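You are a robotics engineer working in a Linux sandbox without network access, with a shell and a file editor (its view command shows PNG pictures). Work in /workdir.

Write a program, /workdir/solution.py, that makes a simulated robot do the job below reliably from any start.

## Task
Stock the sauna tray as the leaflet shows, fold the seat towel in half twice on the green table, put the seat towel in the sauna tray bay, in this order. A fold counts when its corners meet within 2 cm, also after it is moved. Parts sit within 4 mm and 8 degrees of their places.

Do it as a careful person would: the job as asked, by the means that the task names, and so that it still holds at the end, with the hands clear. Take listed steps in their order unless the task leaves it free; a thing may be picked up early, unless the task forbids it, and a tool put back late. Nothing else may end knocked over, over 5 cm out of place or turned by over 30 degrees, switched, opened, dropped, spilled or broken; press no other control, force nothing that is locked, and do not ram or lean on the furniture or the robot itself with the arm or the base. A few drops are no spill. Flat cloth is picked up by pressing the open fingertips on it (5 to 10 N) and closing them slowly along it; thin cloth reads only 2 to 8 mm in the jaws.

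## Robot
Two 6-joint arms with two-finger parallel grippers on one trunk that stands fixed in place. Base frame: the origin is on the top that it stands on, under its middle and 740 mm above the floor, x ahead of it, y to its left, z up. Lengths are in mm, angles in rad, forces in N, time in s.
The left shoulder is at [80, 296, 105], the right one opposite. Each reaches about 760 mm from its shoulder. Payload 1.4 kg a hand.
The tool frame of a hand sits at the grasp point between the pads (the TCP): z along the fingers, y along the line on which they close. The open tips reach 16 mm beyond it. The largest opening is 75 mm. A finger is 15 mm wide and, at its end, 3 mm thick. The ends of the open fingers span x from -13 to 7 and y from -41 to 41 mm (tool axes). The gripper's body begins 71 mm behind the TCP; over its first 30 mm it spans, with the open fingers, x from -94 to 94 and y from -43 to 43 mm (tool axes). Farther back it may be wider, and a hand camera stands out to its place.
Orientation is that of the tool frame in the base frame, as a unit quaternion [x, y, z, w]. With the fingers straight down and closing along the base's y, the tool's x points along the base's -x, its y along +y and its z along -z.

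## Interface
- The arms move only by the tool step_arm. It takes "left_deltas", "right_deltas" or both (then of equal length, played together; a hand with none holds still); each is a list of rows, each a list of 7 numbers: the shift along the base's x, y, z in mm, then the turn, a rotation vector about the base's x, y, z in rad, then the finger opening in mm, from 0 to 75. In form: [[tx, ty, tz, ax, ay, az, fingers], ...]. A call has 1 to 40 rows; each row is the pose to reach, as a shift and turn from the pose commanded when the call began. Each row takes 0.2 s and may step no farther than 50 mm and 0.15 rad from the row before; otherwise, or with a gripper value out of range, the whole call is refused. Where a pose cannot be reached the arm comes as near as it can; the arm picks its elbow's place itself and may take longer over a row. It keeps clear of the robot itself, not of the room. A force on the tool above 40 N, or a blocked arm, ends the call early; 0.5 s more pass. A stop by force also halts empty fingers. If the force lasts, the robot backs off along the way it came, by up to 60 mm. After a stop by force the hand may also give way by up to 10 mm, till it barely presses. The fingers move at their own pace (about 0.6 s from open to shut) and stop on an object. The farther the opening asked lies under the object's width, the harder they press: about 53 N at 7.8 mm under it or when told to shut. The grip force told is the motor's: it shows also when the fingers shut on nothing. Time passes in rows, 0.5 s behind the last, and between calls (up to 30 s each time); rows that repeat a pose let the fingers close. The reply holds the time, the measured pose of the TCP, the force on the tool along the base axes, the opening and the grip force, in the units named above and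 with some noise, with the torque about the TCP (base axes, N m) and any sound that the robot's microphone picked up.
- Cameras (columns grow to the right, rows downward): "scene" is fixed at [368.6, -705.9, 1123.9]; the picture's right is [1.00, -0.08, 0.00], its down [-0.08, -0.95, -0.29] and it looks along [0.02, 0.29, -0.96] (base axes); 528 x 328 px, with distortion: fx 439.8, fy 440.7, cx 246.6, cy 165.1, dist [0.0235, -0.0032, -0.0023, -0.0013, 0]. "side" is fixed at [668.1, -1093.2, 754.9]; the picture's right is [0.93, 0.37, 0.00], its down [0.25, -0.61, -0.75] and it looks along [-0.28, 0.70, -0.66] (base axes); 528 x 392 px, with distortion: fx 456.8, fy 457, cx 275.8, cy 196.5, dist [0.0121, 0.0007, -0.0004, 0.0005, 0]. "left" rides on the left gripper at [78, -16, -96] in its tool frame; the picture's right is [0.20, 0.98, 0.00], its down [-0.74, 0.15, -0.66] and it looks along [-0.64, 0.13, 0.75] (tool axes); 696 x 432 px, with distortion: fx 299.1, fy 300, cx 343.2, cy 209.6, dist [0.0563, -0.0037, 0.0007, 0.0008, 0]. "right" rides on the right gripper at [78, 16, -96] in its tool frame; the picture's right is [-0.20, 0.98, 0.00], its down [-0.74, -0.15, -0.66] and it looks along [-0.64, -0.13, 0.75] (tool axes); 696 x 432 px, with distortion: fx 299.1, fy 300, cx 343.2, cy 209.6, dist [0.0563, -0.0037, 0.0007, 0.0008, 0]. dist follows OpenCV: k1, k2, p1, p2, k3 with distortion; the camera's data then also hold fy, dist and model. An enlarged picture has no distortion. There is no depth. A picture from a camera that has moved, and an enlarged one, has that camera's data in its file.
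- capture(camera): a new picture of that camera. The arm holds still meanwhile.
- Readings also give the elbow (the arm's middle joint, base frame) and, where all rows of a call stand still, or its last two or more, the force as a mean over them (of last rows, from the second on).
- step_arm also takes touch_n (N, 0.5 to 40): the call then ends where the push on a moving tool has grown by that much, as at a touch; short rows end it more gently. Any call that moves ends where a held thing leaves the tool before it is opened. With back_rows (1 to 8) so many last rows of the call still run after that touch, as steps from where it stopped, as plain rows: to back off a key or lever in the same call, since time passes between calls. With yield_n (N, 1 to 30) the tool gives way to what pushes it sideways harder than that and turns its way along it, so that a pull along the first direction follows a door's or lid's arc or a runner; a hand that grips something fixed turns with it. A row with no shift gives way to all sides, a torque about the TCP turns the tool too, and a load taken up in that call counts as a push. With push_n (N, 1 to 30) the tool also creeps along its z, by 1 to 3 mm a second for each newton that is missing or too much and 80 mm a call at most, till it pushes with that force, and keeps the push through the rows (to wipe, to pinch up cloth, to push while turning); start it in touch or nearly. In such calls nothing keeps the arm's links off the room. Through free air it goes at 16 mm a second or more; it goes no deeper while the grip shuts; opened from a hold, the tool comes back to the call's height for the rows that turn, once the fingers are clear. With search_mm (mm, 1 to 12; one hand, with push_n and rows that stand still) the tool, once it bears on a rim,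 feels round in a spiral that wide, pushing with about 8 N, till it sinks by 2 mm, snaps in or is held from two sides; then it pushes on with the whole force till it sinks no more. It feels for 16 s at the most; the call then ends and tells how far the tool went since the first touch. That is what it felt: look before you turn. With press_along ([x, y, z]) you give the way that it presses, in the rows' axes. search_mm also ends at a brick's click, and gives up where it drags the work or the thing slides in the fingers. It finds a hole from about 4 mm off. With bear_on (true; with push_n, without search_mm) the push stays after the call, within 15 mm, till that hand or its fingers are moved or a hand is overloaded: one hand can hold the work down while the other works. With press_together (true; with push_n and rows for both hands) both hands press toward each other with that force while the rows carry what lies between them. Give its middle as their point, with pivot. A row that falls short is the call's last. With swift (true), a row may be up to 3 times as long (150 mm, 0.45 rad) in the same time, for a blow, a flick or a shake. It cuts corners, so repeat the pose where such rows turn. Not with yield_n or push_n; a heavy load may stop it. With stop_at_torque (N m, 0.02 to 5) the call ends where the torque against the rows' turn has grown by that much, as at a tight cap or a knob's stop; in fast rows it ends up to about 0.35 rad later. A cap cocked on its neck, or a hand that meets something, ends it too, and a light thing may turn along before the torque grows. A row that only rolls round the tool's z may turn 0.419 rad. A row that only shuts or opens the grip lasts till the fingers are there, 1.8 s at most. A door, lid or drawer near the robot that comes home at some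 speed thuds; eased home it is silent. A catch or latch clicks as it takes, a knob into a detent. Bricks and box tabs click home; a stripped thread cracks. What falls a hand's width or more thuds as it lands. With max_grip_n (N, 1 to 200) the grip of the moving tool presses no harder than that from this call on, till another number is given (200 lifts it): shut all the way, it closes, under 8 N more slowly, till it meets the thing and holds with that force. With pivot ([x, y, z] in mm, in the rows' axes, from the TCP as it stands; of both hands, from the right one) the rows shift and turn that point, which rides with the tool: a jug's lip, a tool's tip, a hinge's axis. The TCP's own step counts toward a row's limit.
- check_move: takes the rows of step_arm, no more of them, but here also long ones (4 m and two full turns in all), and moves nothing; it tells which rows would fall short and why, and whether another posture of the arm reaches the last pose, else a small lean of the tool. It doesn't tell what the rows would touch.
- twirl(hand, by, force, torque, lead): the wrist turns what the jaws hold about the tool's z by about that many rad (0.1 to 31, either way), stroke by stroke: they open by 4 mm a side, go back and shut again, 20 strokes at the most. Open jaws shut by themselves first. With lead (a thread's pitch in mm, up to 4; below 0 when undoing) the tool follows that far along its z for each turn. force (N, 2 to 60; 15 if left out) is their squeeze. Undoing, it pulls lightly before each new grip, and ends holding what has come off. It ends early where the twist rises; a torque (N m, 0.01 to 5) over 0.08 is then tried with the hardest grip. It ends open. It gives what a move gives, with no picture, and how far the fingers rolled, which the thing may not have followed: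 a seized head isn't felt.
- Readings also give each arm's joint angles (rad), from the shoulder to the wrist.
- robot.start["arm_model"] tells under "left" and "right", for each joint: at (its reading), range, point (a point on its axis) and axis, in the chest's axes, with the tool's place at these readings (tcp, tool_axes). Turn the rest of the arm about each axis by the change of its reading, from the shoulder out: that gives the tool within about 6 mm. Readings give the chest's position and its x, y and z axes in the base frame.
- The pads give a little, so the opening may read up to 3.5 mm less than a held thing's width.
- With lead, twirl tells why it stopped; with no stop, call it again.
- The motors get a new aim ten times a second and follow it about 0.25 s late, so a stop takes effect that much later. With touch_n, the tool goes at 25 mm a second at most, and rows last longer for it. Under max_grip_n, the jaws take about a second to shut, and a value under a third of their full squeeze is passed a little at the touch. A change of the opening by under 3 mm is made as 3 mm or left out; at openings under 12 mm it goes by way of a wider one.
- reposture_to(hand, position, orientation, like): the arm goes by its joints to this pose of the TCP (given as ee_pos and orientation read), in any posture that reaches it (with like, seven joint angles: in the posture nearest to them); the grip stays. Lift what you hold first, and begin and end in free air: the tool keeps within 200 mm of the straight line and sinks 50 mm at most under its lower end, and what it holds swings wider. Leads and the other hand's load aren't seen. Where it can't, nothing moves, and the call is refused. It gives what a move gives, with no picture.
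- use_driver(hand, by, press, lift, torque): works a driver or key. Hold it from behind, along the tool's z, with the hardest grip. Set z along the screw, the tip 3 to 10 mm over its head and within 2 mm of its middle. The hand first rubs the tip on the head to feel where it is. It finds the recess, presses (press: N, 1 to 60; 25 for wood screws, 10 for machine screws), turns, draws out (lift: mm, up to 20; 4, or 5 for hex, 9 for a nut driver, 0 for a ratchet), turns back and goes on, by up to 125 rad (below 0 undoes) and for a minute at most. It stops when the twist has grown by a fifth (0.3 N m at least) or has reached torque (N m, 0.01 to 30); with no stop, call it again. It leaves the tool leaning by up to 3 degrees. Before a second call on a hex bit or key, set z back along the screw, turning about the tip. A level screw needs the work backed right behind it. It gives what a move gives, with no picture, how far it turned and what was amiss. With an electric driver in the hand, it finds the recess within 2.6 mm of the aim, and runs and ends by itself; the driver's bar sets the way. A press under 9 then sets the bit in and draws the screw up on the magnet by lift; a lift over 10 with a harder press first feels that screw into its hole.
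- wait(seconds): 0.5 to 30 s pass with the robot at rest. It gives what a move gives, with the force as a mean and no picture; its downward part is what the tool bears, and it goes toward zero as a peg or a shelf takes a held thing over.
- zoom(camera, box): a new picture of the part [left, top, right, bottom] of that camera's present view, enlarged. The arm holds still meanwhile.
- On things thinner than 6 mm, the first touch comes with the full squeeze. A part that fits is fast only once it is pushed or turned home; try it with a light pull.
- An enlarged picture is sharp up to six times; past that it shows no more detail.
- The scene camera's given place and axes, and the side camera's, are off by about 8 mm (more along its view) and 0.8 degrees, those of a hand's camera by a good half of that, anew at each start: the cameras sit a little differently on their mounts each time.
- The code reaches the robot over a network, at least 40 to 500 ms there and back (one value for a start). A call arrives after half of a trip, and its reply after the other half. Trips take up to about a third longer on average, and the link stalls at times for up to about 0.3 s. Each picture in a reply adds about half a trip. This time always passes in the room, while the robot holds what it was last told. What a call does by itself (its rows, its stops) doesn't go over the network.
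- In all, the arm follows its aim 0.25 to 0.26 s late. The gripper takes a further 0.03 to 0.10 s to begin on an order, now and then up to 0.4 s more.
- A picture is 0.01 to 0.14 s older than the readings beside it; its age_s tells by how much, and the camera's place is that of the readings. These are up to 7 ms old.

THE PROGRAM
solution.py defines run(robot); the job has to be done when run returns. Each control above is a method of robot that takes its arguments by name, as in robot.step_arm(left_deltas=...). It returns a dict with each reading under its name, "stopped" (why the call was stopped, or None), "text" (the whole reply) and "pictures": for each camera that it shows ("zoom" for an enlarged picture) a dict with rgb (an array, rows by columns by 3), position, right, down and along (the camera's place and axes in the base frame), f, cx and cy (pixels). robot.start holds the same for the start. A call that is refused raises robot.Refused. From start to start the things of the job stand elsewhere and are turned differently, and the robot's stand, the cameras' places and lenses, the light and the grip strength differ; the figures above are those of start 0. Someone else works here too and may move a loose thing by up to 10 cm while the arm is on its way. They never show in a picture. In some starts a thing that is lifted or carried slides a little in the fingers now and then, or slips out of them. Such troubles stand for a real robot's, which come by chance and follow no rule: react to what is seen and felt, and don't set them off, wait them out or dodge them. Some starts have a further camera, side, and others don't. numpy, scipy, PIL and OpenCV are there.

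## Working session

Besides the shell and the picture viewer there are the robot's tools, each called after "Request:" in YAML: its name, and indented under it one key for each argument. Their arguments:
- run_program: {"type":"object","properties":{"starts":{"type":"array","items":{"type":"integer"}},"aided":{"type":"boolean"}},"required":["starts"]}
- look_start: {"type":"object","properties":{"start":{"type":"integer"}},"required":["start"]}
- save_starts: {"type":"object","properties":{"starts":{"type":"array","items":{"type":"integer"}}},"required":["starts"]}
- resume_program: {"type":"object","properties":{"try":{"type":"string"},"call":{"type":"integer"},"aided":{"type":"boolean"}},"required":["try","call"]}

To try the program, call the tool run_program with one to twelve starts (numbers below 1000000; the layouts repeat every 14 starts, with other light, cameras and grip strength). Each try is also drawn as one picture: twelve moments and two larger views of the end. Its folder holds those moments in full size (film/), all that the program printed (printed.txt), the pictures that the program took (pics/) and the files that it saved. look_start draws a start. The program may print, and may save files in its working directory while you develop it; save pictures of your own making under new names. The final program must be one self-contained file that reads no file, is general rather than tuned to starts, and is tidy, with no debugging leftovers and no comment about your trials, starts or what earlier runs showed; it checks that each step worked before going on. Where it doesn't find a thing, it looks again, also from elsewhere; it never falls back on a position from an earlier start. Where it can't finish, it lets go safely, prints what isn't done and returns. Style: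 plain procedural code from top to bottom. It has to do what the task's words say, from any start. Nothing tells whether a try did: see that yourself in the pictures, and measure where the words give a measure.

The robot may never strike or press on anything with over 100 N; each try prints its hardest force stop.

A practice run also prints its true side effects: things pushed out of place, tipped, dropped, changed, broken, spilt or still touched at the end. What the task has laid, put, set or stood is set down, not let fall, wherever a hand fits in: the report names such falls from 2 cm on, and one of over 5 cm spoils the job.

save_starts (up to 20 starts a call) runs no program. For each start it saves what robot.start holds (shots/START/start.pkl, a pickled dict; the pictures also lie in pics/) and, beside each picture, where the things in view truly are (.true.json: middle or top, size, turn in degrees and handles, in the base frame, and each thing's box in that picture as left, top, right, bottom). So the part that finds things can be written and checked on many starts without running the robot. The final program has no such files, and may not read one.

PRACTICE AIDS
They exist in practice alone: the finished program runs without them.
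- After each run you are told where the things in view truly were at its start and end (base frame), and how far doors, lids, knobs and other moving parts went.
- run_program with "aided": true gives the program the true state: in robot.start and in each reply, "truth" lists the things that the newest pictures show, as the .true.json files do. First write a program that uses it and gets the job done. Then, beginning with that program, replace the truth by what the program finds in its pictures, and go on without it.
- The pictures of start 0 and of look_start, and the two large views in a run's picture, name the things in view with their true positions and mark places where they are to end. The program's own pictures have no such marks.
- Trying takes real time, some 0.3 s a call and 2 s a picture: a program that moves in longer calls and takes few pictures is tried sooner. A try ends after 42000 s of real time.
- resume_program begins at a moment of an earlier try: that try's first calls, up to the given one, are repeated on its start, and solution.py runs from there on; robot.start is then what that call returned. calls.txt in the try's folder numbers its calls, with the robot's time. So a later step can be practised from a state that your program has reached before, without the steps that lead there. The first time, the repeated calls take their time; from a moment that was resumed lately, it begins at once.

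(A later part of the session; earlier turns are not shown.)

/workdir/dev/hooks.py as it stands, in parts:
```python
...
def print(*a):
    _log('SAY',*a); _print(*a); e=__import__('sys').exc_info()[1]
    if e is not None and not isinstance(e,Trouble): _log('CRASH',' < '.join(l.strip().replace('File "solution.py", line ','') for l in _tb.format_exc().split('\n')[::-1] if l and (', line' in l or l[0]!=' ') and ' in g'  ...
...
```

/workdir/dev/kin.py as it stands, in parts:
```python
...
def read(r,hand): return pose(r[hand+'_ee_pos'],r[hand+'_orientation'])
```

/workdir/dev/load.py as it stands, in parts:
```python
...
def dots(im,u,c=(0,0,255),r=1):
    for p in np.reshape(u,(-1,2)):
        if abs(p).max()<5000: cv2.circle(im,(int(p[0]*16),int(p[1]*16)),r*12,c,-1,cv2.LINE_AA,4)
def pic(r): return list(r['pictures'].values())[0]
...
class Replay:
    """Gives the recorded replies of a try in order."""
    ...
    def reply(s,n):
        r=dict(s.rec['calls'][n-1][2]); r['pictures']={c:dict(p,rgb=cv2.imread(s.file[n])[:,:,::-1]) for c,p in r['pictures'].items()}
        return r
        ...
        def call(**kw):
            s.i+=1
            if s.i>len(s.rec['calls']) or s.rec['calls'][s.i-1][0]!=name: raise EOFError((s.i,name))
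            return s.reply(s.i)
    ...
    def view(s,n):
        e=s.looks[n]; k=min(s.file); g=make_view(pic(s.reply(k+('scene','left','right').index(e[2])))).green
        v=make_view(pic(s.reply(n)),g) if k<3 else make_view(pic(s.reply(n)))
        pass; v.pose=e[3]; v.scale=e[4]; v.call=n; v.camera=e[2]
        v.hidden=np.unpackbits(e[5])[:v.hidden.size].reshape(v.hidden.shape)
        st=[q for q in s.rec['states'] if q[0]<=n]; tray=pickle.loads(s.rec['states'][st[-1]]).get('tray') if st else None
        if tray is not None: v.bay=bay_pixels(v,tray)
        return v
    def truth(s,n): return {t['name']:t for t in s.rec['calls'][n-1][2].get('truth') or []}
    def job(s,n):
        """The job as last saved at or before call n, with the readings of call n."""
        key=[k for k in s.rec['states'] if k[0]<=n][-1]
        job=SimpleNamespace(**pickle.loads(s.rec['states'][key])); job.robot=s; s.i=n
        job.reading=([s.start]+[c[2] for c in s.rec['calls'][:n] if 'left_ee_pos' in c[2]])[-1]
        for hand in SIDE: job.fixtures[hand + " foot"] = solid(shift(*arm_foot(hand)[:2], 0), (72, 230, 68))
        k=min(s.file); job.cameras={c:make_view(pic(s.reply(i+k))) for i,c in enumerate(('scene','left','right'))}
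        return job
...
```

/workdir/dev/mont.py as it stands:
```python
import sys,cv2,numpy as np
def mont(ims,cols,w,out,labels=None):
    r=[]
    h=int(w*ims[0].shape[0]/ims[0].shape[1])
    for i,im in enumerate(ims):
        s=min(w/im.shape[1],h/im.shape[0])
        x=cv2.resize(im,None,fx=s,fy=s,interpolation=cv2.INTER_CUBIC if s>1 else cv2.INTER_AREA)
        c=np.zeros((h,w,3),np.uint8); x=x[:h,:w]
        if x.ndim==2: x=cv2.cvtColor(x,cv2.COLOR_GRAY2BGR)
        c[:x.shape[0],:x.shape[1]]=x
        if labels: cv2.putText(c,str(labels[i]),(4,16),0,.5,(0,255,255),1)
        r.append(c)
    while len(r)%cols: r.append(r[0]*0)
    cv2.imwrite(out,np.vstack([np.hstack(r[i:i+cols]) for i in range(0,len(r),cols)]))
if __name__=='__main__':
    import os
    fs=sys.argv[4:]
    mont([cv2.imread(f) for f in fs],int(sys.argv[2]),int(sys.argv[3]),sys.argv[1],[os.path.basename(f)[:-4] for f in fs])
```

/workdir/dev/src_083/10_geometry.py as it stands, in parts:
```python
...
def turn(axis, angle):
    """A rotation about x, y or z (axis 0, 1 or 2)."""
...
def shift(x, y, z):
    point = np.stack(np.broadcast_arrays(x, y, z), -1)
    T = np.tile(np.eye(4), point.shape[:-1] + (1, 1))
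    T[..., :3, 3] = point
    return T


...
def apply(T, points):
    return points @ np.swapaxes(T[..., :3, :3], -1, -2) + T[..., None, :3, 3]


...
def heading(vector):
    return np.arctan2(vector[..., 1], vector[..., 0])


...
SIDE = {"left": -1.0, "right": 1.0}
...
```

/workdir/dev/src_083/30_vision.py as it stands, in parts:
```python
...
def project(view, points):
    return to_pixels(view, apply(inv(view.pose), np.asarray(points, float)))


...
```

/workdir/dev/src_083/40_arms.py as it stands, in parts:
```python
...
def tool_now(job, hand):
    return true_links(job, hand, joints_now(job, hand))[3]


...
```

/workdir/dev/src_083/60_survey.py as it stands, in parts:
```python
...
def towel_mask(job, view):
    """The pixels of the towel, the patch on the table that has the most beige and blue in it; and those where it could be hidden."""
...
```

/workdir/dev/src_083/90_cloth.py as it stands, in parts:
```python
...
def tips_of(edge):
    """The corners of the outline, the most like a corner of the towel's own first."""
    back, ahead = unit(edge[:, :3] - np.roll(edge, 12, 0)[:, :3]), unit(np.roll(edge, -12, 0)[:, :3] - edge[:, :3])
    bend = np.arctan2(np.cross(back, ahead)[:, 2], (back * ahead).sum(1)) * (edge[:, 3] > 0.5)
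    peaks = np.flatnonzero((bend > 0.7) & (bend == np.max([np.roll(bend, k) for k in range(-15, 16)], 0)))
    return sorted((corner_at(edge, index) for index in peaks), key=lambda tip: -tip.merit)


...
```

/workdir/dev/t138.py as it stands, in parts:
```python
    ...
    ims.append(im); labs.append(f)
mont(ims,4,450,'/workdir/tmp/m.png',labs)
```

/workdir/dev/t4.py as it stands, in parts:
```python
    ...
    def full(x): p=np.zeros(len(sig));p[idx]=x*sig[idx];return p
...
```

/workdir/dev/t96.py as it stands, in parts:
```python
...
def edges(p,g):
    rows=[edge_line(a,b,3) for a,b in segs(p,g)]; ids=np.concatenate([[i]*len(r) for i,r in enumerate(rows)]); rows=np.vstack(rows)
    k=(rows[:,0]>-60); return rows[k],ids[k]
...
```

```bash
cd /workdir/dev && cat > t140.py <<'EOF'
# t140.py RUN...: hand pose and true corners in the stow, in the packet's frame
exec(open('/workdir/dev/load.py').read())
for name in sys.argv[1:]:
    R=Replay(name); log=open(R.folder+'/log.txt').read().split('\n'); last=lambda k:[int(l.split()[0]) for l in log if k in l][-1]
    n0=last('STACK fold2'); job=R.job(last('STOW')); print(name)
    while 'seat towel' not in R.truth(n0): n0-=1
    C0=np.array(R.truth(n0)['seat towel']['own_corners']); order=np.argsort(C0[:,2])
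    for lab,n in (('table',last('CLOSER')),('took',last('TOOK')),('grip',last('GRIP')),('bay',last('STACK bay'))):
        k={'table':last('TOOK'),'bay':last('GRIP')}.get(lab,n)
        job.reading=[c_[2] for c_ in R.rec['calls'][:k] if 'left_ee_pos' in c_[2]][-1]; T=tool_now(job,'right')@shift(0,0,16)
        F=shift(*T[:2,3],0)@turn(2,heading(-T[:3,0])); t=inv(F)@T
        c=apply(inv(F),np.array(R.truth(n)['seat towel']['own_corners'])[order])
        print(' %5s'%lab,' | '.join('%4.0f %3.0f %2.0f'%tuple(x) for x in c),' tip z %.0f'%T[2,3],'axis',t[:3,2].round(2),'yaw %.0f'%np.degrees(heading(-T[:3,0])), 'mid',apply(inv(F),np.array([R.truth(n)['seat towel']['centre']]))[0].round())
EOF
python t140.py 082_start166 082_start167 082_start171 082_start172 082_start175 083_start174 083_start178 083_start179 083_start183 083_start184
```

```text
082_start166
 table   34 -55  3 |   44 -53  6 |   38 -43 15 |   25 -47 26  tip z 13 axis [-0.03  0.59 -0.81] yaw -23 mid [-42.  44.  12.]
  took   29  -7 11 |   39 -18 18 |   31 -21 41 |   14 -21 48  tip z 13 axis [-0.03  0.59 -0.81] yaw -23 mid [-42.  50.  14.]
  grip   26  -3 34 |   30 -12 47 |   18   1 68 |    1   7 67  tip z 27 axis [ 0.28  0.01 -0.96] yaw -43 mid [-41.  60.  21.]
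   bay   34 -47  9 |   42 -49 14 |   39 -39 21 |   20 -40 31  tip z 27 axis [ 0.28  0.01 -0.96] yaw -43 mid [-39.  55.  18.]
082_start167
 table   30 -53  3 |   39 -50  4 |   40 -46 13 |   28 -45 25  tip z 5 axis [-0.01  0.61 -0.79] yaw -23 mid [-44.  43.  11.]
  took   21  -6  4 |   39 -16 11 |   34 -33 42 |   20 -29 46  tip z 5 axis [-0.01  0.61 -0.79] yaw -23 mid [-43.  45.  13.]
  grip   20  -2 34 |   32  -6 50 |   16  -1 82 |    4   5 78  tip z 24 axis [ 0.29  0.01 -0.96] yaw -40 mid [-40.  57.  21.]
   bay   30 -52  9 |   41 -51 13 |   42 -47 19 |   25 -45 29  tip z 24 axis [ 0.29  0.01 -0.96] yaw -40 mid [-37.  51.  17.]
082_start171
 table   29 -53  3 |   38 -49  8 |   43 -37 14 |   26 -36 26  tip z 12 axis [-0.02  0.59 -0.81] yaw -24 mid [-48.  47.  11.]
  took   26  -7  9 |   34 -17 25 |   33 -13 35 |   18 -19 43  tip z 12 axis [-0.02  0.59 -0.81] yaw -24 mid [-47.  51.  13.]
  grip   21  -4 34 |   23  -2 60 |   21   3 57 |    4   5 62  tip z 25 axis [ 0.3   0.01 -0.95] yaw -44 mid [-46.  63.  21.]
   bay   20 -37  9 |   32 -40 28 |   35 -27 39 |   18 -27 50  tip z 25 axis [ 0.3   0.01 -0.95] yaw -44 mid [-44.  59.  20.]
082_start172
 table   25 -56  3 |   39 -51  5 |   30 -40 15 |   20 -46 25  tip z 14 axis [-0.03  0.63 -0.78] yaw -12 mid [-35.  55.  12.]
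  took   15  -3 11 |   33 -10 19 |   18 -16 38 |    8 -19 46  tip z 14 axis [-0.03  0.63 -0.78] yaw -12 mid [-35.  58.  13.]
  grip    9  -2 34 |   22  -2 50 |    3   4 61 |   -8   7 66  tip z 28 axis [ 0.29  0.01 -0.96] yaw -35 mid [-35.  63.  20.]
   bay   15 -56  9 |   30 -60 11 |   24 -44 21 |   11 -43 28  tip z 28 axis [ 0.29  0.01 -0.96] yaw -35 mid [-33.  59.  18.]
082_start175
 table   30 -57  3 |   42 -54  6 |   36 -45 14 |   31 -46 29  tip z 15 axis [-0.03  0.63 -0.78] yaw -22 mid [-40.  45.  12.]
  took   24  -7 11 |   39 -15 14 |   28 -23 39 |   21 -26 46  tip z 15 axis [-0.03  0.63 -0.78] yaw -22 mid [-39.  48.  13.]
  grip   20  -2 35 |   32  -5 46 |   16   1 70 |    5   7 71  tip z 28 axis [ 0.31  0.02 -0.95] yaw -44 mid [-43.  52.  21.]
   bay   29 -58  9 |   43 -58 11 |   36 -48 23 |   30 -48 31  tip z 28 axis [ 0.31  0.02 -0.95] yaw -44 mid [-39.  45.  18.]
083_start174
 table   27 -56  3 |   41 -52  6 |   30 -57 14 |   26 -51 25  tip z 13 axis [-0.04  0.54 -0.84] yaw -13 mid [-35.  48.  12.]
  took   19  -7 13 |   35 -14 21 |   23 -31 50 |   16 -28 54  tip z 13 axis [-0.04  0.54 -0.84] yaw -13 mid [-36.  51.  14.]
  grip   14  -2 34 |   25  -3 50 |    4  -2 79 |   -3   4 76  tip z 26 axis [ 0.29  0.   -0.96] yaw -40 mid [-40.  58.  21.]
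   bay   24 -53  9 |   38 -53 12 |   30 -52 20 |   22 -49 28  tip z 26 axis [ 0.29  0.   -0.96] yaw -40 mid [-37.  52.  18.]
083_start178
 table   31 -58  3 |   42 -53  6 |   43 -49 13 |   34 -50 29  tip z 13 axis [-0.03  0.59 -0.81] yaw -12 mid [-43.  39.  12.]
  took   24 -10 11 |   38 -26 37 |   34 -26 42 |   27 -27 49  tip z 13 axis [-0.03  0.59 -0.81] yaw -12 mid [-44.  43.  14.]
  grip   22  -7 34 |   28  -6 65 |   22  -4 69 |   14   1 72  tip z 26 axis [ 0.3   0.02 -0.95] yaw -46 mid [-45.  49.  21.]
   bay   34 -51  9 |   44 -49 13 |   45 -44 20 |   34 -46 32  tip z 26 axis [ 0.3   0.02 -0.95] yaw -46 mid [-43.  44.  18.]
083_start179
 table   31 -47  3 |   42 -44  7 |   37 -48 13 |   26 -48 27  tip z 12 axis [-0.03  0.63 -0.77] yaw -20 mid [-43.  48.  12.]
  took   25  -2 10 |   34 -15 14 |   32 -14 28 |   20 -30 48  tip z 12 axis [-0.03  0.63 -0.77] yaw -20 mid [-43.  53.  14.]
  grip   18  -2 36 |   23 -10 50 |   17   1 60 |   -1   0 80  tip z 28 axis [ 0.3   0.01 -0.95] yaw -45 mid [-50.  57.  22.]
   bay   26 -42  9 |   38 -43 14 |   33 -42 20 |   24 -42 29  tip z 28 axis [ 0.3   0.01 -0.95] yaw -45 mid [-48.  52.  18.]
083_start183
 table   28 -56  3 |   40 -52  4 |   34 -55 14 |   24 -56 25  tip z 13 axis [-0.02  0.5  -0.86] yaw -17 mid [-41.  43.  12.]
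  took   22  -9 12 |   36 -17 12 |   31 -27 47 |   14 -30 57  tip z 13 axis [-0.02  0.5  -0.86] yaw -17 mid [-41.  46.  14.]
  grip   18  -4 32 |   29 -12 36 |   16  -4 74 |   -4   0 78  tip z 25 axis [ 0.3   0.01 -0.95] yaw -42 mid [-45.  54.  21.]
   bay   34 -52  9 |   45 -51 12 |   40 -49 19 |   21 -51 27  tip z 25 axis [ 0.3   0.01 -0.95] yaw -42 mid [-41.  46.  17.]
083_start184
 table   25 -54  3 |   39 -49  7 |   32 -50 14 |   20 -51 26  tip z 13 axis [-0.02  0.61 -0.79] yaw -6 mid [-45.  46.  12.]
  took   20  -5 10 |   35 -24 37 |   29 -22 43 |   12 -28 55  tip z 13 axis [-0.02  0.61 -0.79] yaw -6 mid [-45.  47.  14.]
  grip   17  -2 34 |   22  -2 70 |   15   2 71 |   -3   4 77  tip z 27 axis [ 0.3   0.02 -0.95] yaw -63 mid [-58.  45.  22.]
   bay   32 -47  9 |   47 -43 13 |   44 -36 20 |   26 -41 29  tip z 27 axis [ 0.3   0.02 -0.95] yaw -63 mid [-55.  39.  18.]
```

```bash
cd /workdir && sed -n '/FIRST_FOLD/,$p' runs/083_start176/log.txt | sed -n '/TOOK right/,$p' | head -34 | cut -c1-170; grep -n "SAY" runs/083_start176/log.txt | cut -c1-100
```

```text
481 t809 TOOK right [1] -16 1 13 gap 3.0
482 t814   step l 20 d 26.6 18.9 382.6 at 224 52 399 F 0 -0 -3 gap 2.3 58.2  
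482 t814   step r 20 d 27.2 4.1 385.0 at 308 -238 400 F -0 1 -0 gap 2.8 35.4  
483 t814   step l 1 d 1.2 2.6 22.9 at 225 54 421 F 0 1 -2 gap 2.3 58.4  
483 t814   step r 1 d -3.8 1.1 22.3 at 305 -238 423 F -0 1 -1 gap 2.8 35.2  
484 t819   step l 20 d -78.1 -193.9 3.8 at 150 -138 427 F 1 1 -2 gap 2.3 58.0  
484 t819   step r 20 d 89.0 -67.1 -1.5 at 390 -302 422 F 0 -0 1 gap 2.5 35.0  
485 t820   step l 3 d -11.3 -34.1 -1.8 at 140 -171 425 F 2 -0 0 gap 2.3 58.1  
485 t820   step r 3 d 12.4 -9.8 0.2 at 401 -311 419 F -1 0 1 gap 2.5 35.0  
486 t825   step l 20 d 67.1 223.0 -141.2 at 208 47 285 F 1 -1 1 gap 2.3 58.1  
486 t825   step r 20 d 70.7 225.9 -133.2 at 472 -89 288 F 1 -0 1 gap 2.5 35.0  
487 t827   step l 7 d 37.8 79.7 -75.0 at 248 127 210 F 2 -2 1 gap 2.3 57.9  
487 t827   step r 7 d 38.2 81.0 -74.3 at 511 -6 215 F -2 -0 -2 gap 2.5 35.3  
488 t827  outline l488 923 TRUE 251 123 206 | 529 -3 203 | 453 -228 3 | 146 -109 9 open 0.68
488 t827  corner 140 -110 square 89 runs [178 196] true#3 err -5.6 -0.9 -4.0
488 t827  corner 799 -217 BLUNT 52 runs [12 50] true#2 err 346.0 11.2 2.0
489 t827  outline r489 368 TRUE 251 123 206 | 529 -3 203 | 453 -228 3 | 146 -109 9 open 0.68
489 t827  corner 494 -129 BLUNT 53 runs [12 64] true#2 err 41.3 98.9 2.0
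489 t827  corner 494 -129 BLUNT 53 runs [12 64] true#2 err 41.3 98.9 2.0
490 t831   step l 12 d -67.8 -137.2 -109.2 at 178 -10 102 F -1 1 -1 gap 2.3 57.5  
490 t831   step r 12 d -64.3 -135.4 -114.3 at 448 -139 102 F -3 0 -1 gap 2.5 35.2  
491 t831  outline l491 640 TRUE 184 -11 95 | 462 -141 86 | 453 -228 3 | 146 -109 9 open 0.57
491 t831  corner 141 -111 square 88 runs [154  64] true#3 err -5.1 -2.1 -4.0
491 t831  corner 432 -207 BLUNT 59 runs [86 34] true#2 err -20.7 21.0 2.0
492 t831  outline r492 347 TRUE 184 -11 95 | 462 -141 86 | 453 -228 3 | 146 -109 9 open 0.57
492 t831  corner 350 -192 BLUNT 81 runs [ 12 120] true#2 err -102.8 35.9 2.0
492 t831  corner 452 -227 BLUNT 99 runs [108  32] true#2 err -1.3 1.0 2.0
492 t831 SAY Trying again: the towel's lower corners do not lie flat.
492 t831 FREE_HANDS
492 t831 LAY_OUT
493 t836   step l 20 d -2.8 17.9 130.6 at 176 7 231 F 1 -2 1 gap 2.3 58.3  
493 t836   step r 20 d -49.3 -31.4 127.8 at 398 -172 227 F 1 2 0 gap 2.5 35.3  
494 t840   step l 15 d 4.9 13.8 184.2 at 179 26 415 F 0 1 -2 gap 2.3 58.4  
494 t840   step r 15 d -165.0 -57.4 181.4 at 236 -228 409 F -0 0 -0 gap 2.5 35.3  
372:105 t153 SAY Trying again: the nail brush has slid in the fingers.
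605:276 t438 SAY Trying again: the birch bottle has slid in the fingers.
912:492 t831 SAY Trying again: the towel's lower corners do not lie flat.
1106:603 t1043 SAY Trying again: the towel's lower corners do not lie flat.
1296:709 t1251 SAY Trying again: the towel's lower corners do not lie flat.
1379:752 t1344 SAY Trying again: the towel is no longer where it was.
1442:788 t1418 SAY Trying again: the towel is no longer where it was.
1505:824 t1492 SAY Trying again: the towel is no longer where it was.
1841:1030 t1921 SAY Trying again: the right arm fell short of its goal.
2004:1120 t2113 SAY Stopped because the towel would not lie flat. Not done: the towel is not folded 
```

```bash
cd /workdir/dev && sed -n '/^def towel_mask/,/^def [a-z_]*(/p' src/*.py; cat > t141.py <<'EOF'
# t141.py RUN:call...: pictures with the towel mask's contour, blind area and true corners
exec(open('/workdir/dev/load.py').read())
ims=[];labs=[];cache={}
for a in sys.argv[1:]:
    name,ns=a.split(':'); R=Replay(name)
    for n in map(int,ns.split(',')):
        job=R.job(n); v=R.view(n); im=np.ascontiguousarray(pic(R.reply(n))['rgb'][:,:,::-1]); m,b=towel_mask(job,v)
        for mm,c in ((b,(255,0,255)),(m,(0,255,255))): cv2.drawContours(im,cv2.findContours(np.uint8(mm),cv2.RETR_LIST,cv2.CHAIN_APPROX_NONE)[0],-1,c,1)
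        t=R.truth(n).get('seat towel')
        if t: dots(im,project(v,np.array(t['own_corners'])),r=3)
        ims.append(im); labs.append(name[4:]+' %d'%n)
mont(ims,3 if len(ims)>4 else 2,560 if len(ims)>4 else 696,'/workdir/tmp/m.png',labs)
EOF
python t141.py 083_start176:488,489,491,492,600,603
```

```text
def towel_mask(job, view):
    """The pixels of the towel, the patch on the table that has the most beige and blue in it; and those where it could be hidden."""
    view, scale = hide_parts(job, view), view.lens[0, 0] / view.pose[2, 3]
    hide(view, around(TRAY, job.tray, 3))
    for thing in (job.fixtures["leaflet"], job.fixtures["trunk"]):
        hide(view, apply(inv(thing.inverse), grid([-1, 1], [-1, 1], [-1, 1]) * (thing.half + 5)))
    for hand in SIDE:
        hide(view, arm_foot(hand) * [1, 1, 0] + grid([-42, 42], [-108, 108], [0, 12]))
    ground = unproject(view, np.dstack(np.meshgrid(*map(np.arange, view.size)))[::4, ::4], 0)
    usable = (cv2.resize(np.float32(on_table(job, ground)), view.hidden.shape[::-1]) > 0) & (view.hidden == 0)
    labels = patches(cloth_pixels(view, usable, scale), 2 * int(1.5 * scale) + 3)
    red, blue, light = view.colour[labels > 0].T
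    beige = np.bincount(labels[labels > 0], (abs(red - blue - 0.22) < 0.2) | (light > 0.45), 1)
    stripes = np.bincount(labels[labels > 0], np.clip((blue - red) / 0.3, 0, 1) * ((light < 0.3) | (blue - red > 0.25)), 1)
    likely = np.flatnonzero(beige * stripes > (20 * scale) ** 4)
    if len(likely) == 0:
        raise Trouble("the towel is not to be seen")
    disc = cv2.getStructuringElement(cv2.MORPH_ELLIPSE, (2 * int(12 * scale) + 1,) * 2)
    adjoining = labels[cv2.distanceTransform(np.uint8(labels != (beige * stripes).argmax()), cv2.DIST_L2, 3) < 10 * scale]
    cloth = cv2.morphologyEx(np.uint8(np.isin(labels, np.intersect1d(likely, adjoining))), cv2.MORPH_CLOSE, disc)
    return cv2.fillPoly(cloth, cv2.findContours(cloth, cv2.RETR_EXTERNAL, cv2.CHAIN_APPROX_NONE)[0], 1), np.uint8(~usable)


def view_towel(job):
```

View /workdir/tmp/m.png

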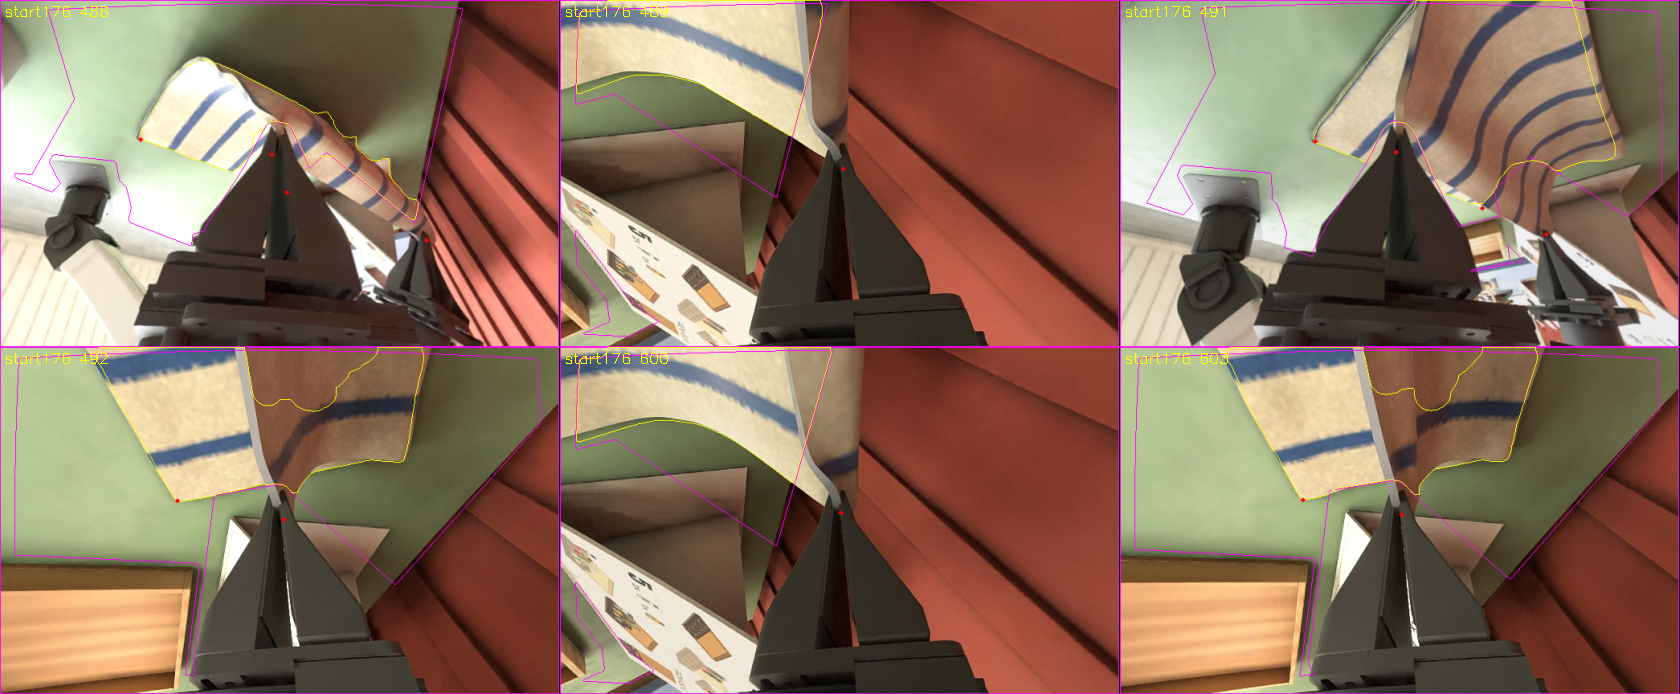

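```bash
cd /workdir && awk '$1>=725 && $1<=790' runs/083_start176/log.txt | grep -vE " step |RELEASE" | cut -c1-150
```

```text
729 t1304  outline s724 r727 541 TRUE 418 81 18 | 433 -241 13 | 380 -197 3 | 208 43 4 open 0.45
729 t1304  corner 212 41 square 96 runs [162 220] true#3 err 4.2 -2.2 1.0
729 t1304  corner 288 -181 BLUNT 135 runs [ 90 100] true#2 err -91.8 16.5 2.0
729 t1304  corner 212 41 square 96 runs [162 220] true#3 err 4.2 -2.2 1.0
729 t1304  corner 421 103 square 84 runs [144  58] true#0 err 2.5 22.1 -13.0
729 t1304  corner 497 -92 BLUNT 87 runs [70 12] true#2 err 116.7 104.6 2.0
729 t1304  corner 443 -232 BLUNT 44 runs [76 76] true#1 err 9.5 8.7 -8.0
729 t1304  corner 346 104 BLUNT 111 runs [58 12] true#0 err -72.1 23.3 -13.0
729 t1304  corner 373 -198 BLUNT 173 runs [96 12] true#2 err -7.5 -1.0 2.0
729 t1304 CHOSE {'left': '212 41', 'right': '373 -198'}
729 t1304 TAKE_TIP left
732 t1310  outline l732 557 TRUE 418 81 18 | 433 -241 13 | 380 -197 3 | 208 43 4 open 0.45
732 t1310 CLOSER
732 t1310  corner 207 46 square 93 runs [ 88 122] true#3 err -1.0 2.9 1.0
739 t1323 PLEAT left 0.0
739 t1323 PINCH
747 t1335 PINCHED left 3.0 2.0 2.4 0.2 yaw -120 lean 9
748 t1335 TOOK left [3] -2 1 6 gap 3.0
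748 t1335 TAKE_TIP right
752 t1344  outline r752 542 TRUE 416 82 17 | 433 -241 13 | 379 -197 3 | 233 31 13 open 0.44
752 t1344 SAY Trying again: the towel is no longer where it was.
752 t1344 FREE_HANDS
760 t1360  outline s760 535 TRUE 416 82 17 | 433 -241 13 | 379 -197 3 | 214 43 9 open 0.45
760 t1360  corner 220 47 BLUNT 121 runs [ 62 166] true#3 err 5.9 4.3 -4.0
760 t1360  corner 289 -179 BLUNT 137 runs [ 88 104] true#2 err -90.1 18.4 2.0
765 t1377  outline s760 r763 538 TRUE 416 82 17 | 433 -241 13 | 379 -197 3 | 214 43 9 open 0.45
765 t1377  corner 219 46 BLUNT 121 runs [ 62 154] true#3 err 5.0 2.9 -4.0
765 t1377  corner 289 -178 BLUNT 136 runs [ 88 100] true#2 err -90.3 18.5 2.0
765 t1377  corner 418 105 square 82 runs [138  60] true#0 err 1.6 22.8 -12.0
765 t1377  corner 496 -93 BLUNT 85 runs [70 12] true#2 err 117.0 104.0 2.0
765 t1377  corner 219 46 BLUNT 121 runs [ 62 154] true#3 err 5.0 2.9 -4.0
765 t1377  corner 443 -232 BLUNT 43 runs [76 76] true#1 err 9.6 9.3 -8.0
765 t1377  corner 344 105 BLUNT 115 runs [58 12] true#0 err -72.4 22.8 -12.0
765 t1377  corner 259 68 BLUNT 167 runs [80 12] true#3 err 44.6 24.5 -4.0
765 t1377 CHOSE {'left': '219 46', 'right': '375 -197'}
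765 t1377 TAKE_TIP left
768 t1384  outline l768 509 TRUE 416 82 17 | 433 -241 13 | 379 -197 3 | 214 43 9 open 0.45
768 t1384 CLOSER
768 t1384  corner 212 48 square 93 runs [ 86 120] true#3 err -1.6 5.2 -4.0
775 t1397 PLEAT left 0.0
775 t1397 PINCH
783 t1409 PINCHED left 3.2 2.0 2.5 -0.0 yaw -124 lean 9
784 t1409 TOOK left [3] -1 2 3 gap 3.2
784 t1409 TAKE_TIP right
788 t1418  outline r788 543 TRUE 416 82 17 | 433 -241 13 | 379 -197 3 | 237 32 16 open 0.44
788 t1418 SAY Trying again: the towel is no longer where it was.
788 t1418 FREE_HANDS
```

```bash
cd /workdir/dev && grep -n "events" hooks.py | head; cat load.py; ls ../runs | tr '\n' ' '; du -sh ../runs; df -h /workdir | tail -1
```

```text
6:_D=SimpleNamespace(calls=[],events=[],truth={},fresh={},job=None,t=0,lines=[],states={})
41:def _after_look(v,job,camera,points=None): v.call=len(_D.calls); v.camera=camera; _D.events.append(('look',v.call,camera,v.pose.copy(),v.scale,np.packbits(v.hidden)))
46:    _D.events.append(('locate',view.call,n,expected,doubt,r,np.packbits(view.hidden),view.floor))
56:    _D.events.append(('tray',len(_D.calls),r)); name=job.load and job.load.name
63:    _D.events.append(('locate',view.call,name,tool_now(job,'right')@_D.held,None,SimpleNamespace(pose=pose)))
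91:    _D.events.append(('outline',len(_D.calls),edge)); _log(' outline',hand,len(edge),_towel())
94:    _D.events.append(('corner',len(_D.calls),c)); t=_D.fresh.get('seat towel'); err=''
126:    _pk.dump({'start':{k:v for k,v in robot.start.items() if k!='pictures'},'calls':_D.calls,'events':_D.events,'states':_D.states},open('rec.pkl','wb'))
import glob,pickle,sys,json,time
sys.path.insert(0,'/workdir/dev')
for _f in sorted(glob.glob('/workdir/dev/src/*.py')): exec(compile(open(_f).read(),_f,'exec'))
from mont import mont
np.set_printoptions(precision=2,suppress=True,linewidth=170)
NAMES={'pumice stone':'pumice stone','nail brush':'nail brush','soap':'tar soap bar','sand timer':'sauna sand timer','tar bottle':'tar shampoo bottle','birch bottle':'birch scent bottle','honey bottle':'sauna honey bottle','lotion bottle':'lotion bottle'}
TRUE_TRAY=shift(502,-502,0)@turn(2,-np.pi/4)
def true_pose(t):
    return shift(*t['centre'])@turn(2,np.radians(t['yaw']))@turn(0,-np.radians(t['tilt']))@shift(0,0,-t['size'][2]/2)
def bgr(v): return np.clip(v.rgb[:,:,::-1],0,255).astype(np.uint8).copy()
def dots(im,u,c=(0,0,255),r=1):
    for p in np.reshape(u,(-1,2)):
        if abs(p).max()<5000: cv2.circle(im,(int(p[0]*16),int(p[1]*16)),r*12,c,-1,cv2.LINE_AA,4)
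def pic(r): return list(r['pictures'].values())[0]
DATA=sorted(glob.glob('/workdir/runs/009_*/log.pkl'))
def truth_job(s):
    S=pickle.load(open(f'/workdir/shots/{s}/start.pkl','rb'));tr={}
    for f in glob.glob(f'/workdir/shots/{s}/**/*.true.json',recursive=True):
        d=json.load(open(f));tr.update({t['name']:t for t in (d if isinstance(d,list) else d['things'])})
    job=SimpleNamespace(reading=S,arms={},poses={},fixtures={},tray=TRUE_TRAY,rng=np.random.default_rng(0),truth=tr)
    for h in SIDE: job.arms[h]=SimpleNamespace(errors=np.zeros(15),mount=inv(links(h,joints_now(job,h))[3])@make_view(S['pictures'][h]).pose,opening=75.)
    job.fixtures.update(trunk=solid(np.eye(4),(110,110,110),55),mast=solid(np.eye(4),(60,60,2000),30))
    for hand in SIDE: job.fixtures[hand + " foot"] = solid(shift(*arm_foot(hand)[:2], 0), (72, 230, 68))
    job.fixtures['wall']=solid(shift(332,332,-100)@turn(2,-np.pi/4)@shift(0,200,0),(4000,400,2000))
    lf=tr.get('leaflet',{'centre':[730,-230],'yaw':-45});job.leaflet=shift(*lf['centre'][:2],0)@turn(2,np.radians(lf['yaw']))@shift(0,-96.5,0)@turn(0,LEAFLET_LEAN)
    job.fixtures['leaflet']=solid(job.leaflet@shift(0,40,-30),LEAFLET.size+[0,80,30])
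    job.stocked=[];job.barred=[];job.hints=[];job.load=None;job.towel=solid(shift(*tr['seat towel']['centre'][:2],0),(190,190,55),95)
    job.table=apply(shift(375,-191,0)@turn(2,-np.pi/4),np.array([[-640,-340,0],[640,-340,0],[640,340,0],[-640,340,0.]]))[:,:2]
    for n in PARTS:
        if NAMES[n] in tr: job.poses[n]=true_pose(tr[NAMES[n]])
    return job
class Replay:
    """Gives the recorded replies of a try in order."""
    class Refused(Exception): pass
    def __init__(s,folder,at=0):
        s.folder='/workdir/runs/'+folder; s.rec=pickle.load(open(s.folder+'/rec.pkl','rb')); s.start=s.rec['start']; s.i=at
        s.files={int(f.split('/')[-1].split('_')[0]):f for f in glob.glob(s.folder+'/pics/*.png')}
        mine=[i+1 for i,c in enumerate(s.rec['calls']) if c[2]['pictures']]
        s.file=dict(zip(mine,[s.files[k] for k in sorted(s.files) if k>0][-len(mine):]))
        s.looks={e[1]:e for e in s.rec['events'] if e[0]=='look'}
    def reply(s,n):
        r=dict(s.rec['calls'][n-1][2]); r['pictures']={c:dict(p,rgb=cv2.imread(s.file[n])[:,:,::-1]) for c,p in r['pictures'].items()}
        return r
    def __getattr__(s,name):
        def call(**kw):
            s.i+=1
            if s.i>len(s.rec['calls']) or s.rec['calls'][s.i-1][0]!=name: raise EOFError((s.i,name))
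            return s.reply(s.i)
        return call
    def view(s,n):
        e=s.looks[n]; k=min(s.file); g=make_view(pic(s.reply(k+('scene','left','right').index(e[2])))).green
        v=make_view(pic(s.reply(n)),g) if k<3 else make_view(pic(s.reply(n)))
        pass; v.pose=e[3]; v.scale=e[4]; v.call=n; v.camera=e[2]
        v.hidden=np.unpackbits(e[5])[:v.hidden.size].reshape(v.hidden.shape)
        st=[q for q in s.rec['states'] if q[0]<=n]; tray=pickle.loads(s.rec['states'][st[-1]]).get('tray') if st else None
        if tray is not None: v.bay=bay_pixels(v,tray)
        return v
    def truth(s,n): return {t['name']:t for t in s.rec['calls'][n-1][2].get('truth') or []}
    def job(s,n):
        """The job as last saved at or before call n, with the readings of call n."""
        key=[k for k in s.rec['states'] if k[0]<=n][-1]
        job=SimpleNamespace(**pickle.loads(s.rec['states'][key])); job.robot=s; s.i=n
        job.reading=([s.start]+[c[2] for c in s.rec['calls'][:n] if 'left_ee_pos' in c[2]])[-1]
        for hand in SIDE: job.fixtures[hand + " foot"] = solid(shift(*arm_foot(hand)[:2], 0), (72, 230, 68))
        k=min(s.file); job.cameras={c:make_view(pic(s.reply(i+k))) for i,c in enumerate(('scene','left','right'))}
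        return job
    def overlay(s,n):
        v=s.view(n); im=bgr(v)
        for e in s.rec['events']:
            if e[0]=='locate' and e[1]==n:
                th={'tray':TRAY,'leaflet':LEAFLET,**PARTS}[e[2]]
                dots(im,project(v,apply(e[3],outline(v,th,e[3])[::3,:3])),(255,255,0))
                dots(im,project(v,apply(e[5].pose,outline(v,th,e[5].pose)[:,:3])),(0,0,255))
            if e[0]=='tray' and e[1]==n: dots(im,project(v,apply(e[2],TRAY.edges[:,:3])),(0,255,0))
        cv2.drawContours(im,cv2.findContours(v.hidden,cv2.RETR_LIST,cv2.CHAIN_APPROX_NONE)[0],-1,(255,0,255),1)
        return im
def draw_solids(im,v,job):
    for t in solids_but(job):
        P=project(v,apply(inv(t.inverse),grid([-1,1],[-1,1],[-1,1])*np.minimum(t.half,[900,900,3000])))
        if t.half[2]>500: P=project(v,apply(inv(t.inverse),grid([-1,1],[-1,1],[0,1])*[min(t.half[0],600),t.half[1],100]-[0,0,inv(t.inverse)[2,3]]))
        cv2.polylines(im,[cv2.convexHull(np.int32(np.clip(P,-3000,3000)))],True,(0,255,255),1)
    cv2.polylines(im,[np.int32(project(v,np.c_[job.table,np.zeros(len(job.table))]))],True,(255,128,0),1)
    return im
002_start3 003_start3 004_start3 005_start3 006_start3 007_start3 008_start3 009_start0 009_start12 009_start15 009_start22 009_start37 009_start4 010_start0 010_start1 010_start4 010_start8 011_start0 011_start1 011_start4 012_start0 012_start1 012_start4 013_start4 014_start4 015_start4 016_start0 016_start1 016_start4 017_start0 017_start1 017_start2 017_start3 018_start2 018_start6 018_start9 019_start8 020_start11 020_start2 020_start6 020_start8 021_start11 021_start2 021_start6 021_start8 022_start2 023_start2 024_start2 025_start2 026_start2 027_start2 028_start2 029_start2 030_start2 031_start2 032_start2 033_start2 034_start2 035_start2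 036_start2 037_start2 038_start2 039_start2 040_start2 041_start2 042_start2 043_start2 044_start2 045_start2 046_start2 047_start2 048_start2 049_start2 050_start2 051_start2 052_start2 053_start2 054_start2 055_start2 056_start2 057_start2 058_start2 059_start2 060_start2 061_start112 061_start113 061_start114 061_start115 061_start116 061_start117 061_start118 061_start119 061_start120 061_start121 061_start122 061_start123 063_start112 063_start113 063_start116 063_start119 063_start120 063_start122 063_start123 063_start124 064_start0 064_start2 064_start3 065_start112 065_start113 065_start114 065_start115 065_start116 065_start117 065_start118 065_start119 065_start120 065_start121 065_start122 065_start123 066_start132 066_start133 066_start134 066_start135 066_start136 066_start137 066_start138 066_start139 066_start140 066_start141 066_start142 066_start143 067_start136 068_start136 069_start136 070_start144 070_start145 070_start146 070_start147 070_start148 070_start149 070_start150 070_start151 070_start152 070_start153 070_start154 070_start155 071_start147 072_start151 073_start147 074_start151 075_start147 076_start151 077_start156 077_start157 077_start158 077_start159 077_start160 077_start161 077_start162 077_start163 077_start164 077_start165 077_start168 077_start169 078_start159 079_start165 080_start152 081_start149 082_start166 082_start167 082_start170 082_start171 082_start172 082_start173 082_start175 082_start177 083_start174 083_start176 083_start178 083_start179 083_start182 083_start183 083_start184 5.1G	../runs
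/dev/vda        252G  6.9G   75G   9% /
```

```bash
cd /workdir/dev && cat > t142.py <<'EOF'
# gather every pinch choice: outline, true corners, desk, what was held before
exec(open('/workdir/dev/load.py').read())
import re
out=[]
for d in sorted(glob.glob('/workdir/runs/*/rec.pkl')):
    name=d.split('/')[-2]
    if name[:3] not in ('065','066','070','077','082','083'): continue
    log=open(d[:-7]+'log.txt').read().split('\n')
    if not any('CHOSE' in l for l in log): continue
    rec=pickle.load(open(d,'rb')); edges={e[1]:e[2] for e in rec['events'] if e[0]=='outline'}
    j=pickle.loads(list(rec['states'].values())[-1]); held=None; span_=0; prev='heap'; C=None; took={}
    for l in log:
        w=l.split()
        if len(w)<3: continue
        n=int(w[0])
        if w[2]=='outline' and 'TRUE' in l: C=np.array([[float(x) for x in p.split()[:3]] for p in l.split('TRUE')[1].split('open')[0].split('|')])
        if w[2]=='LAY_OUT': prev='lay'; span_=0
        if w[2]=='STRETCH' and len(w)>3: span_=float(w[3])
        if w[2]=='LET_DOWN' and prev=='lay':
            r=[c[2] for c in rec['calls'][:n] if 'left_ee_pos' in c[2]][-1]
            held={h:(np.array(r[h+'_ee_pos']),r[h+'_finger_gap']) for h in SIDE if r[h+'_finger_gap']<15 and r[h+'_ee_pos'][2]<80}; prev='laid'
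        if w[2] in('CHOSE','FIRST_FOLD') and C is not None:
            k=max(x for x in edges if x<=n)
            out.append(dict(name=name,n=n,edge=edges[k],C=C,desk=j['desk'],fix={k:j['fixtures'][k] for k in ('wall','leaflet')},prev=prev,held=held,span=span_,chose={h:np.array([float(x) for x in p.split()]) for h,p in eval(l.split('CHOSE')[1]).items()} if w[2]=='CHOSE' else None)); prev='other'
    del rec
pickle.dump(out,open('/workdir/tmp/choices.pkl','wb')); print(len(out),{p:sum(o['prev']==p for o in out) for p in ('heap','laid','other','lay')})
EOF
python t142.py; cat > t143.py <<'EOF'
exec(open('/workdir/dev/load.py').read())
D=[o for o in pickle.load(open('/workdir/tmp/choices.pkl','rb')) if o['prev']=='laid' and o['chose']]
print(len(D)); a=int(sys.argv[1]); ims=[]
for o in D[a:a+48]:
    im=np.full((200,270,3),255,np.uint8); F=inv(o['desk']); px=lambda p:np.int32(apply(F,np.atleast_2d(np.r_[p[:2],0] if np.ndim(p)==1 else p[:,:3]))[:,[1,0]]*-0.42+[145,175])
    cv2.fillPoly(im,[px(o['edge'])],(190,215,225))
    for p in px(o['edge'][o['edge'][:,3]<0.5]) if (o['edge'][:,3]<0.5).any() else []: cv2.circle(im,tuple(map(int,p)),1,(255,0,255),-1)
    for t in tips_of(o['edge']): cv2.circle(im,tuple(map(int,px(t.point)[0])),2,(0,0,0),-1)
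    for k,c in enumerate(o['C']): p=tuple(map(int,px(c)[0])); cv2.circle(im,p,2,(0,0,255),-1); cv2.putText(im,str(k),p,0,0.45,(0,0,255),1)
    for h,p in o['chose'].items(): cv2.circle(im,tuple(map(int,px(p)[0])),7,(255,100,0) if h=='left' else (0,160,0),2)
    for h,(p,g) in o['held'].items(): cv2.drawMarker(im,tuple(map(int,px(p)[0])),(90,90,90),0,7)
    cv2.putText(im,'%s %d s%d %s'%(o['name'][9:],o['n'],o['span'],' '.join('%.1f'%g for p,g in o['held'].values())),(3,12),0,0.42,(0,0,0),1); cv2.rectangle(im,(0,0),(269,199),(200,200,200))
    ims.append(im)
while len(ims)%6: ims.append(0*im+255)
cv2.imwrite('/workdir/tmp/m.png',np.vstack([np.hstack(ims[i:i+6]) for i in range(0,len(ims),6)]))
EOF
python t143.py 52
```

```text
256 {'heap': 42, 'laid': 204, 'other': 9, 'lay': 1}
139
```

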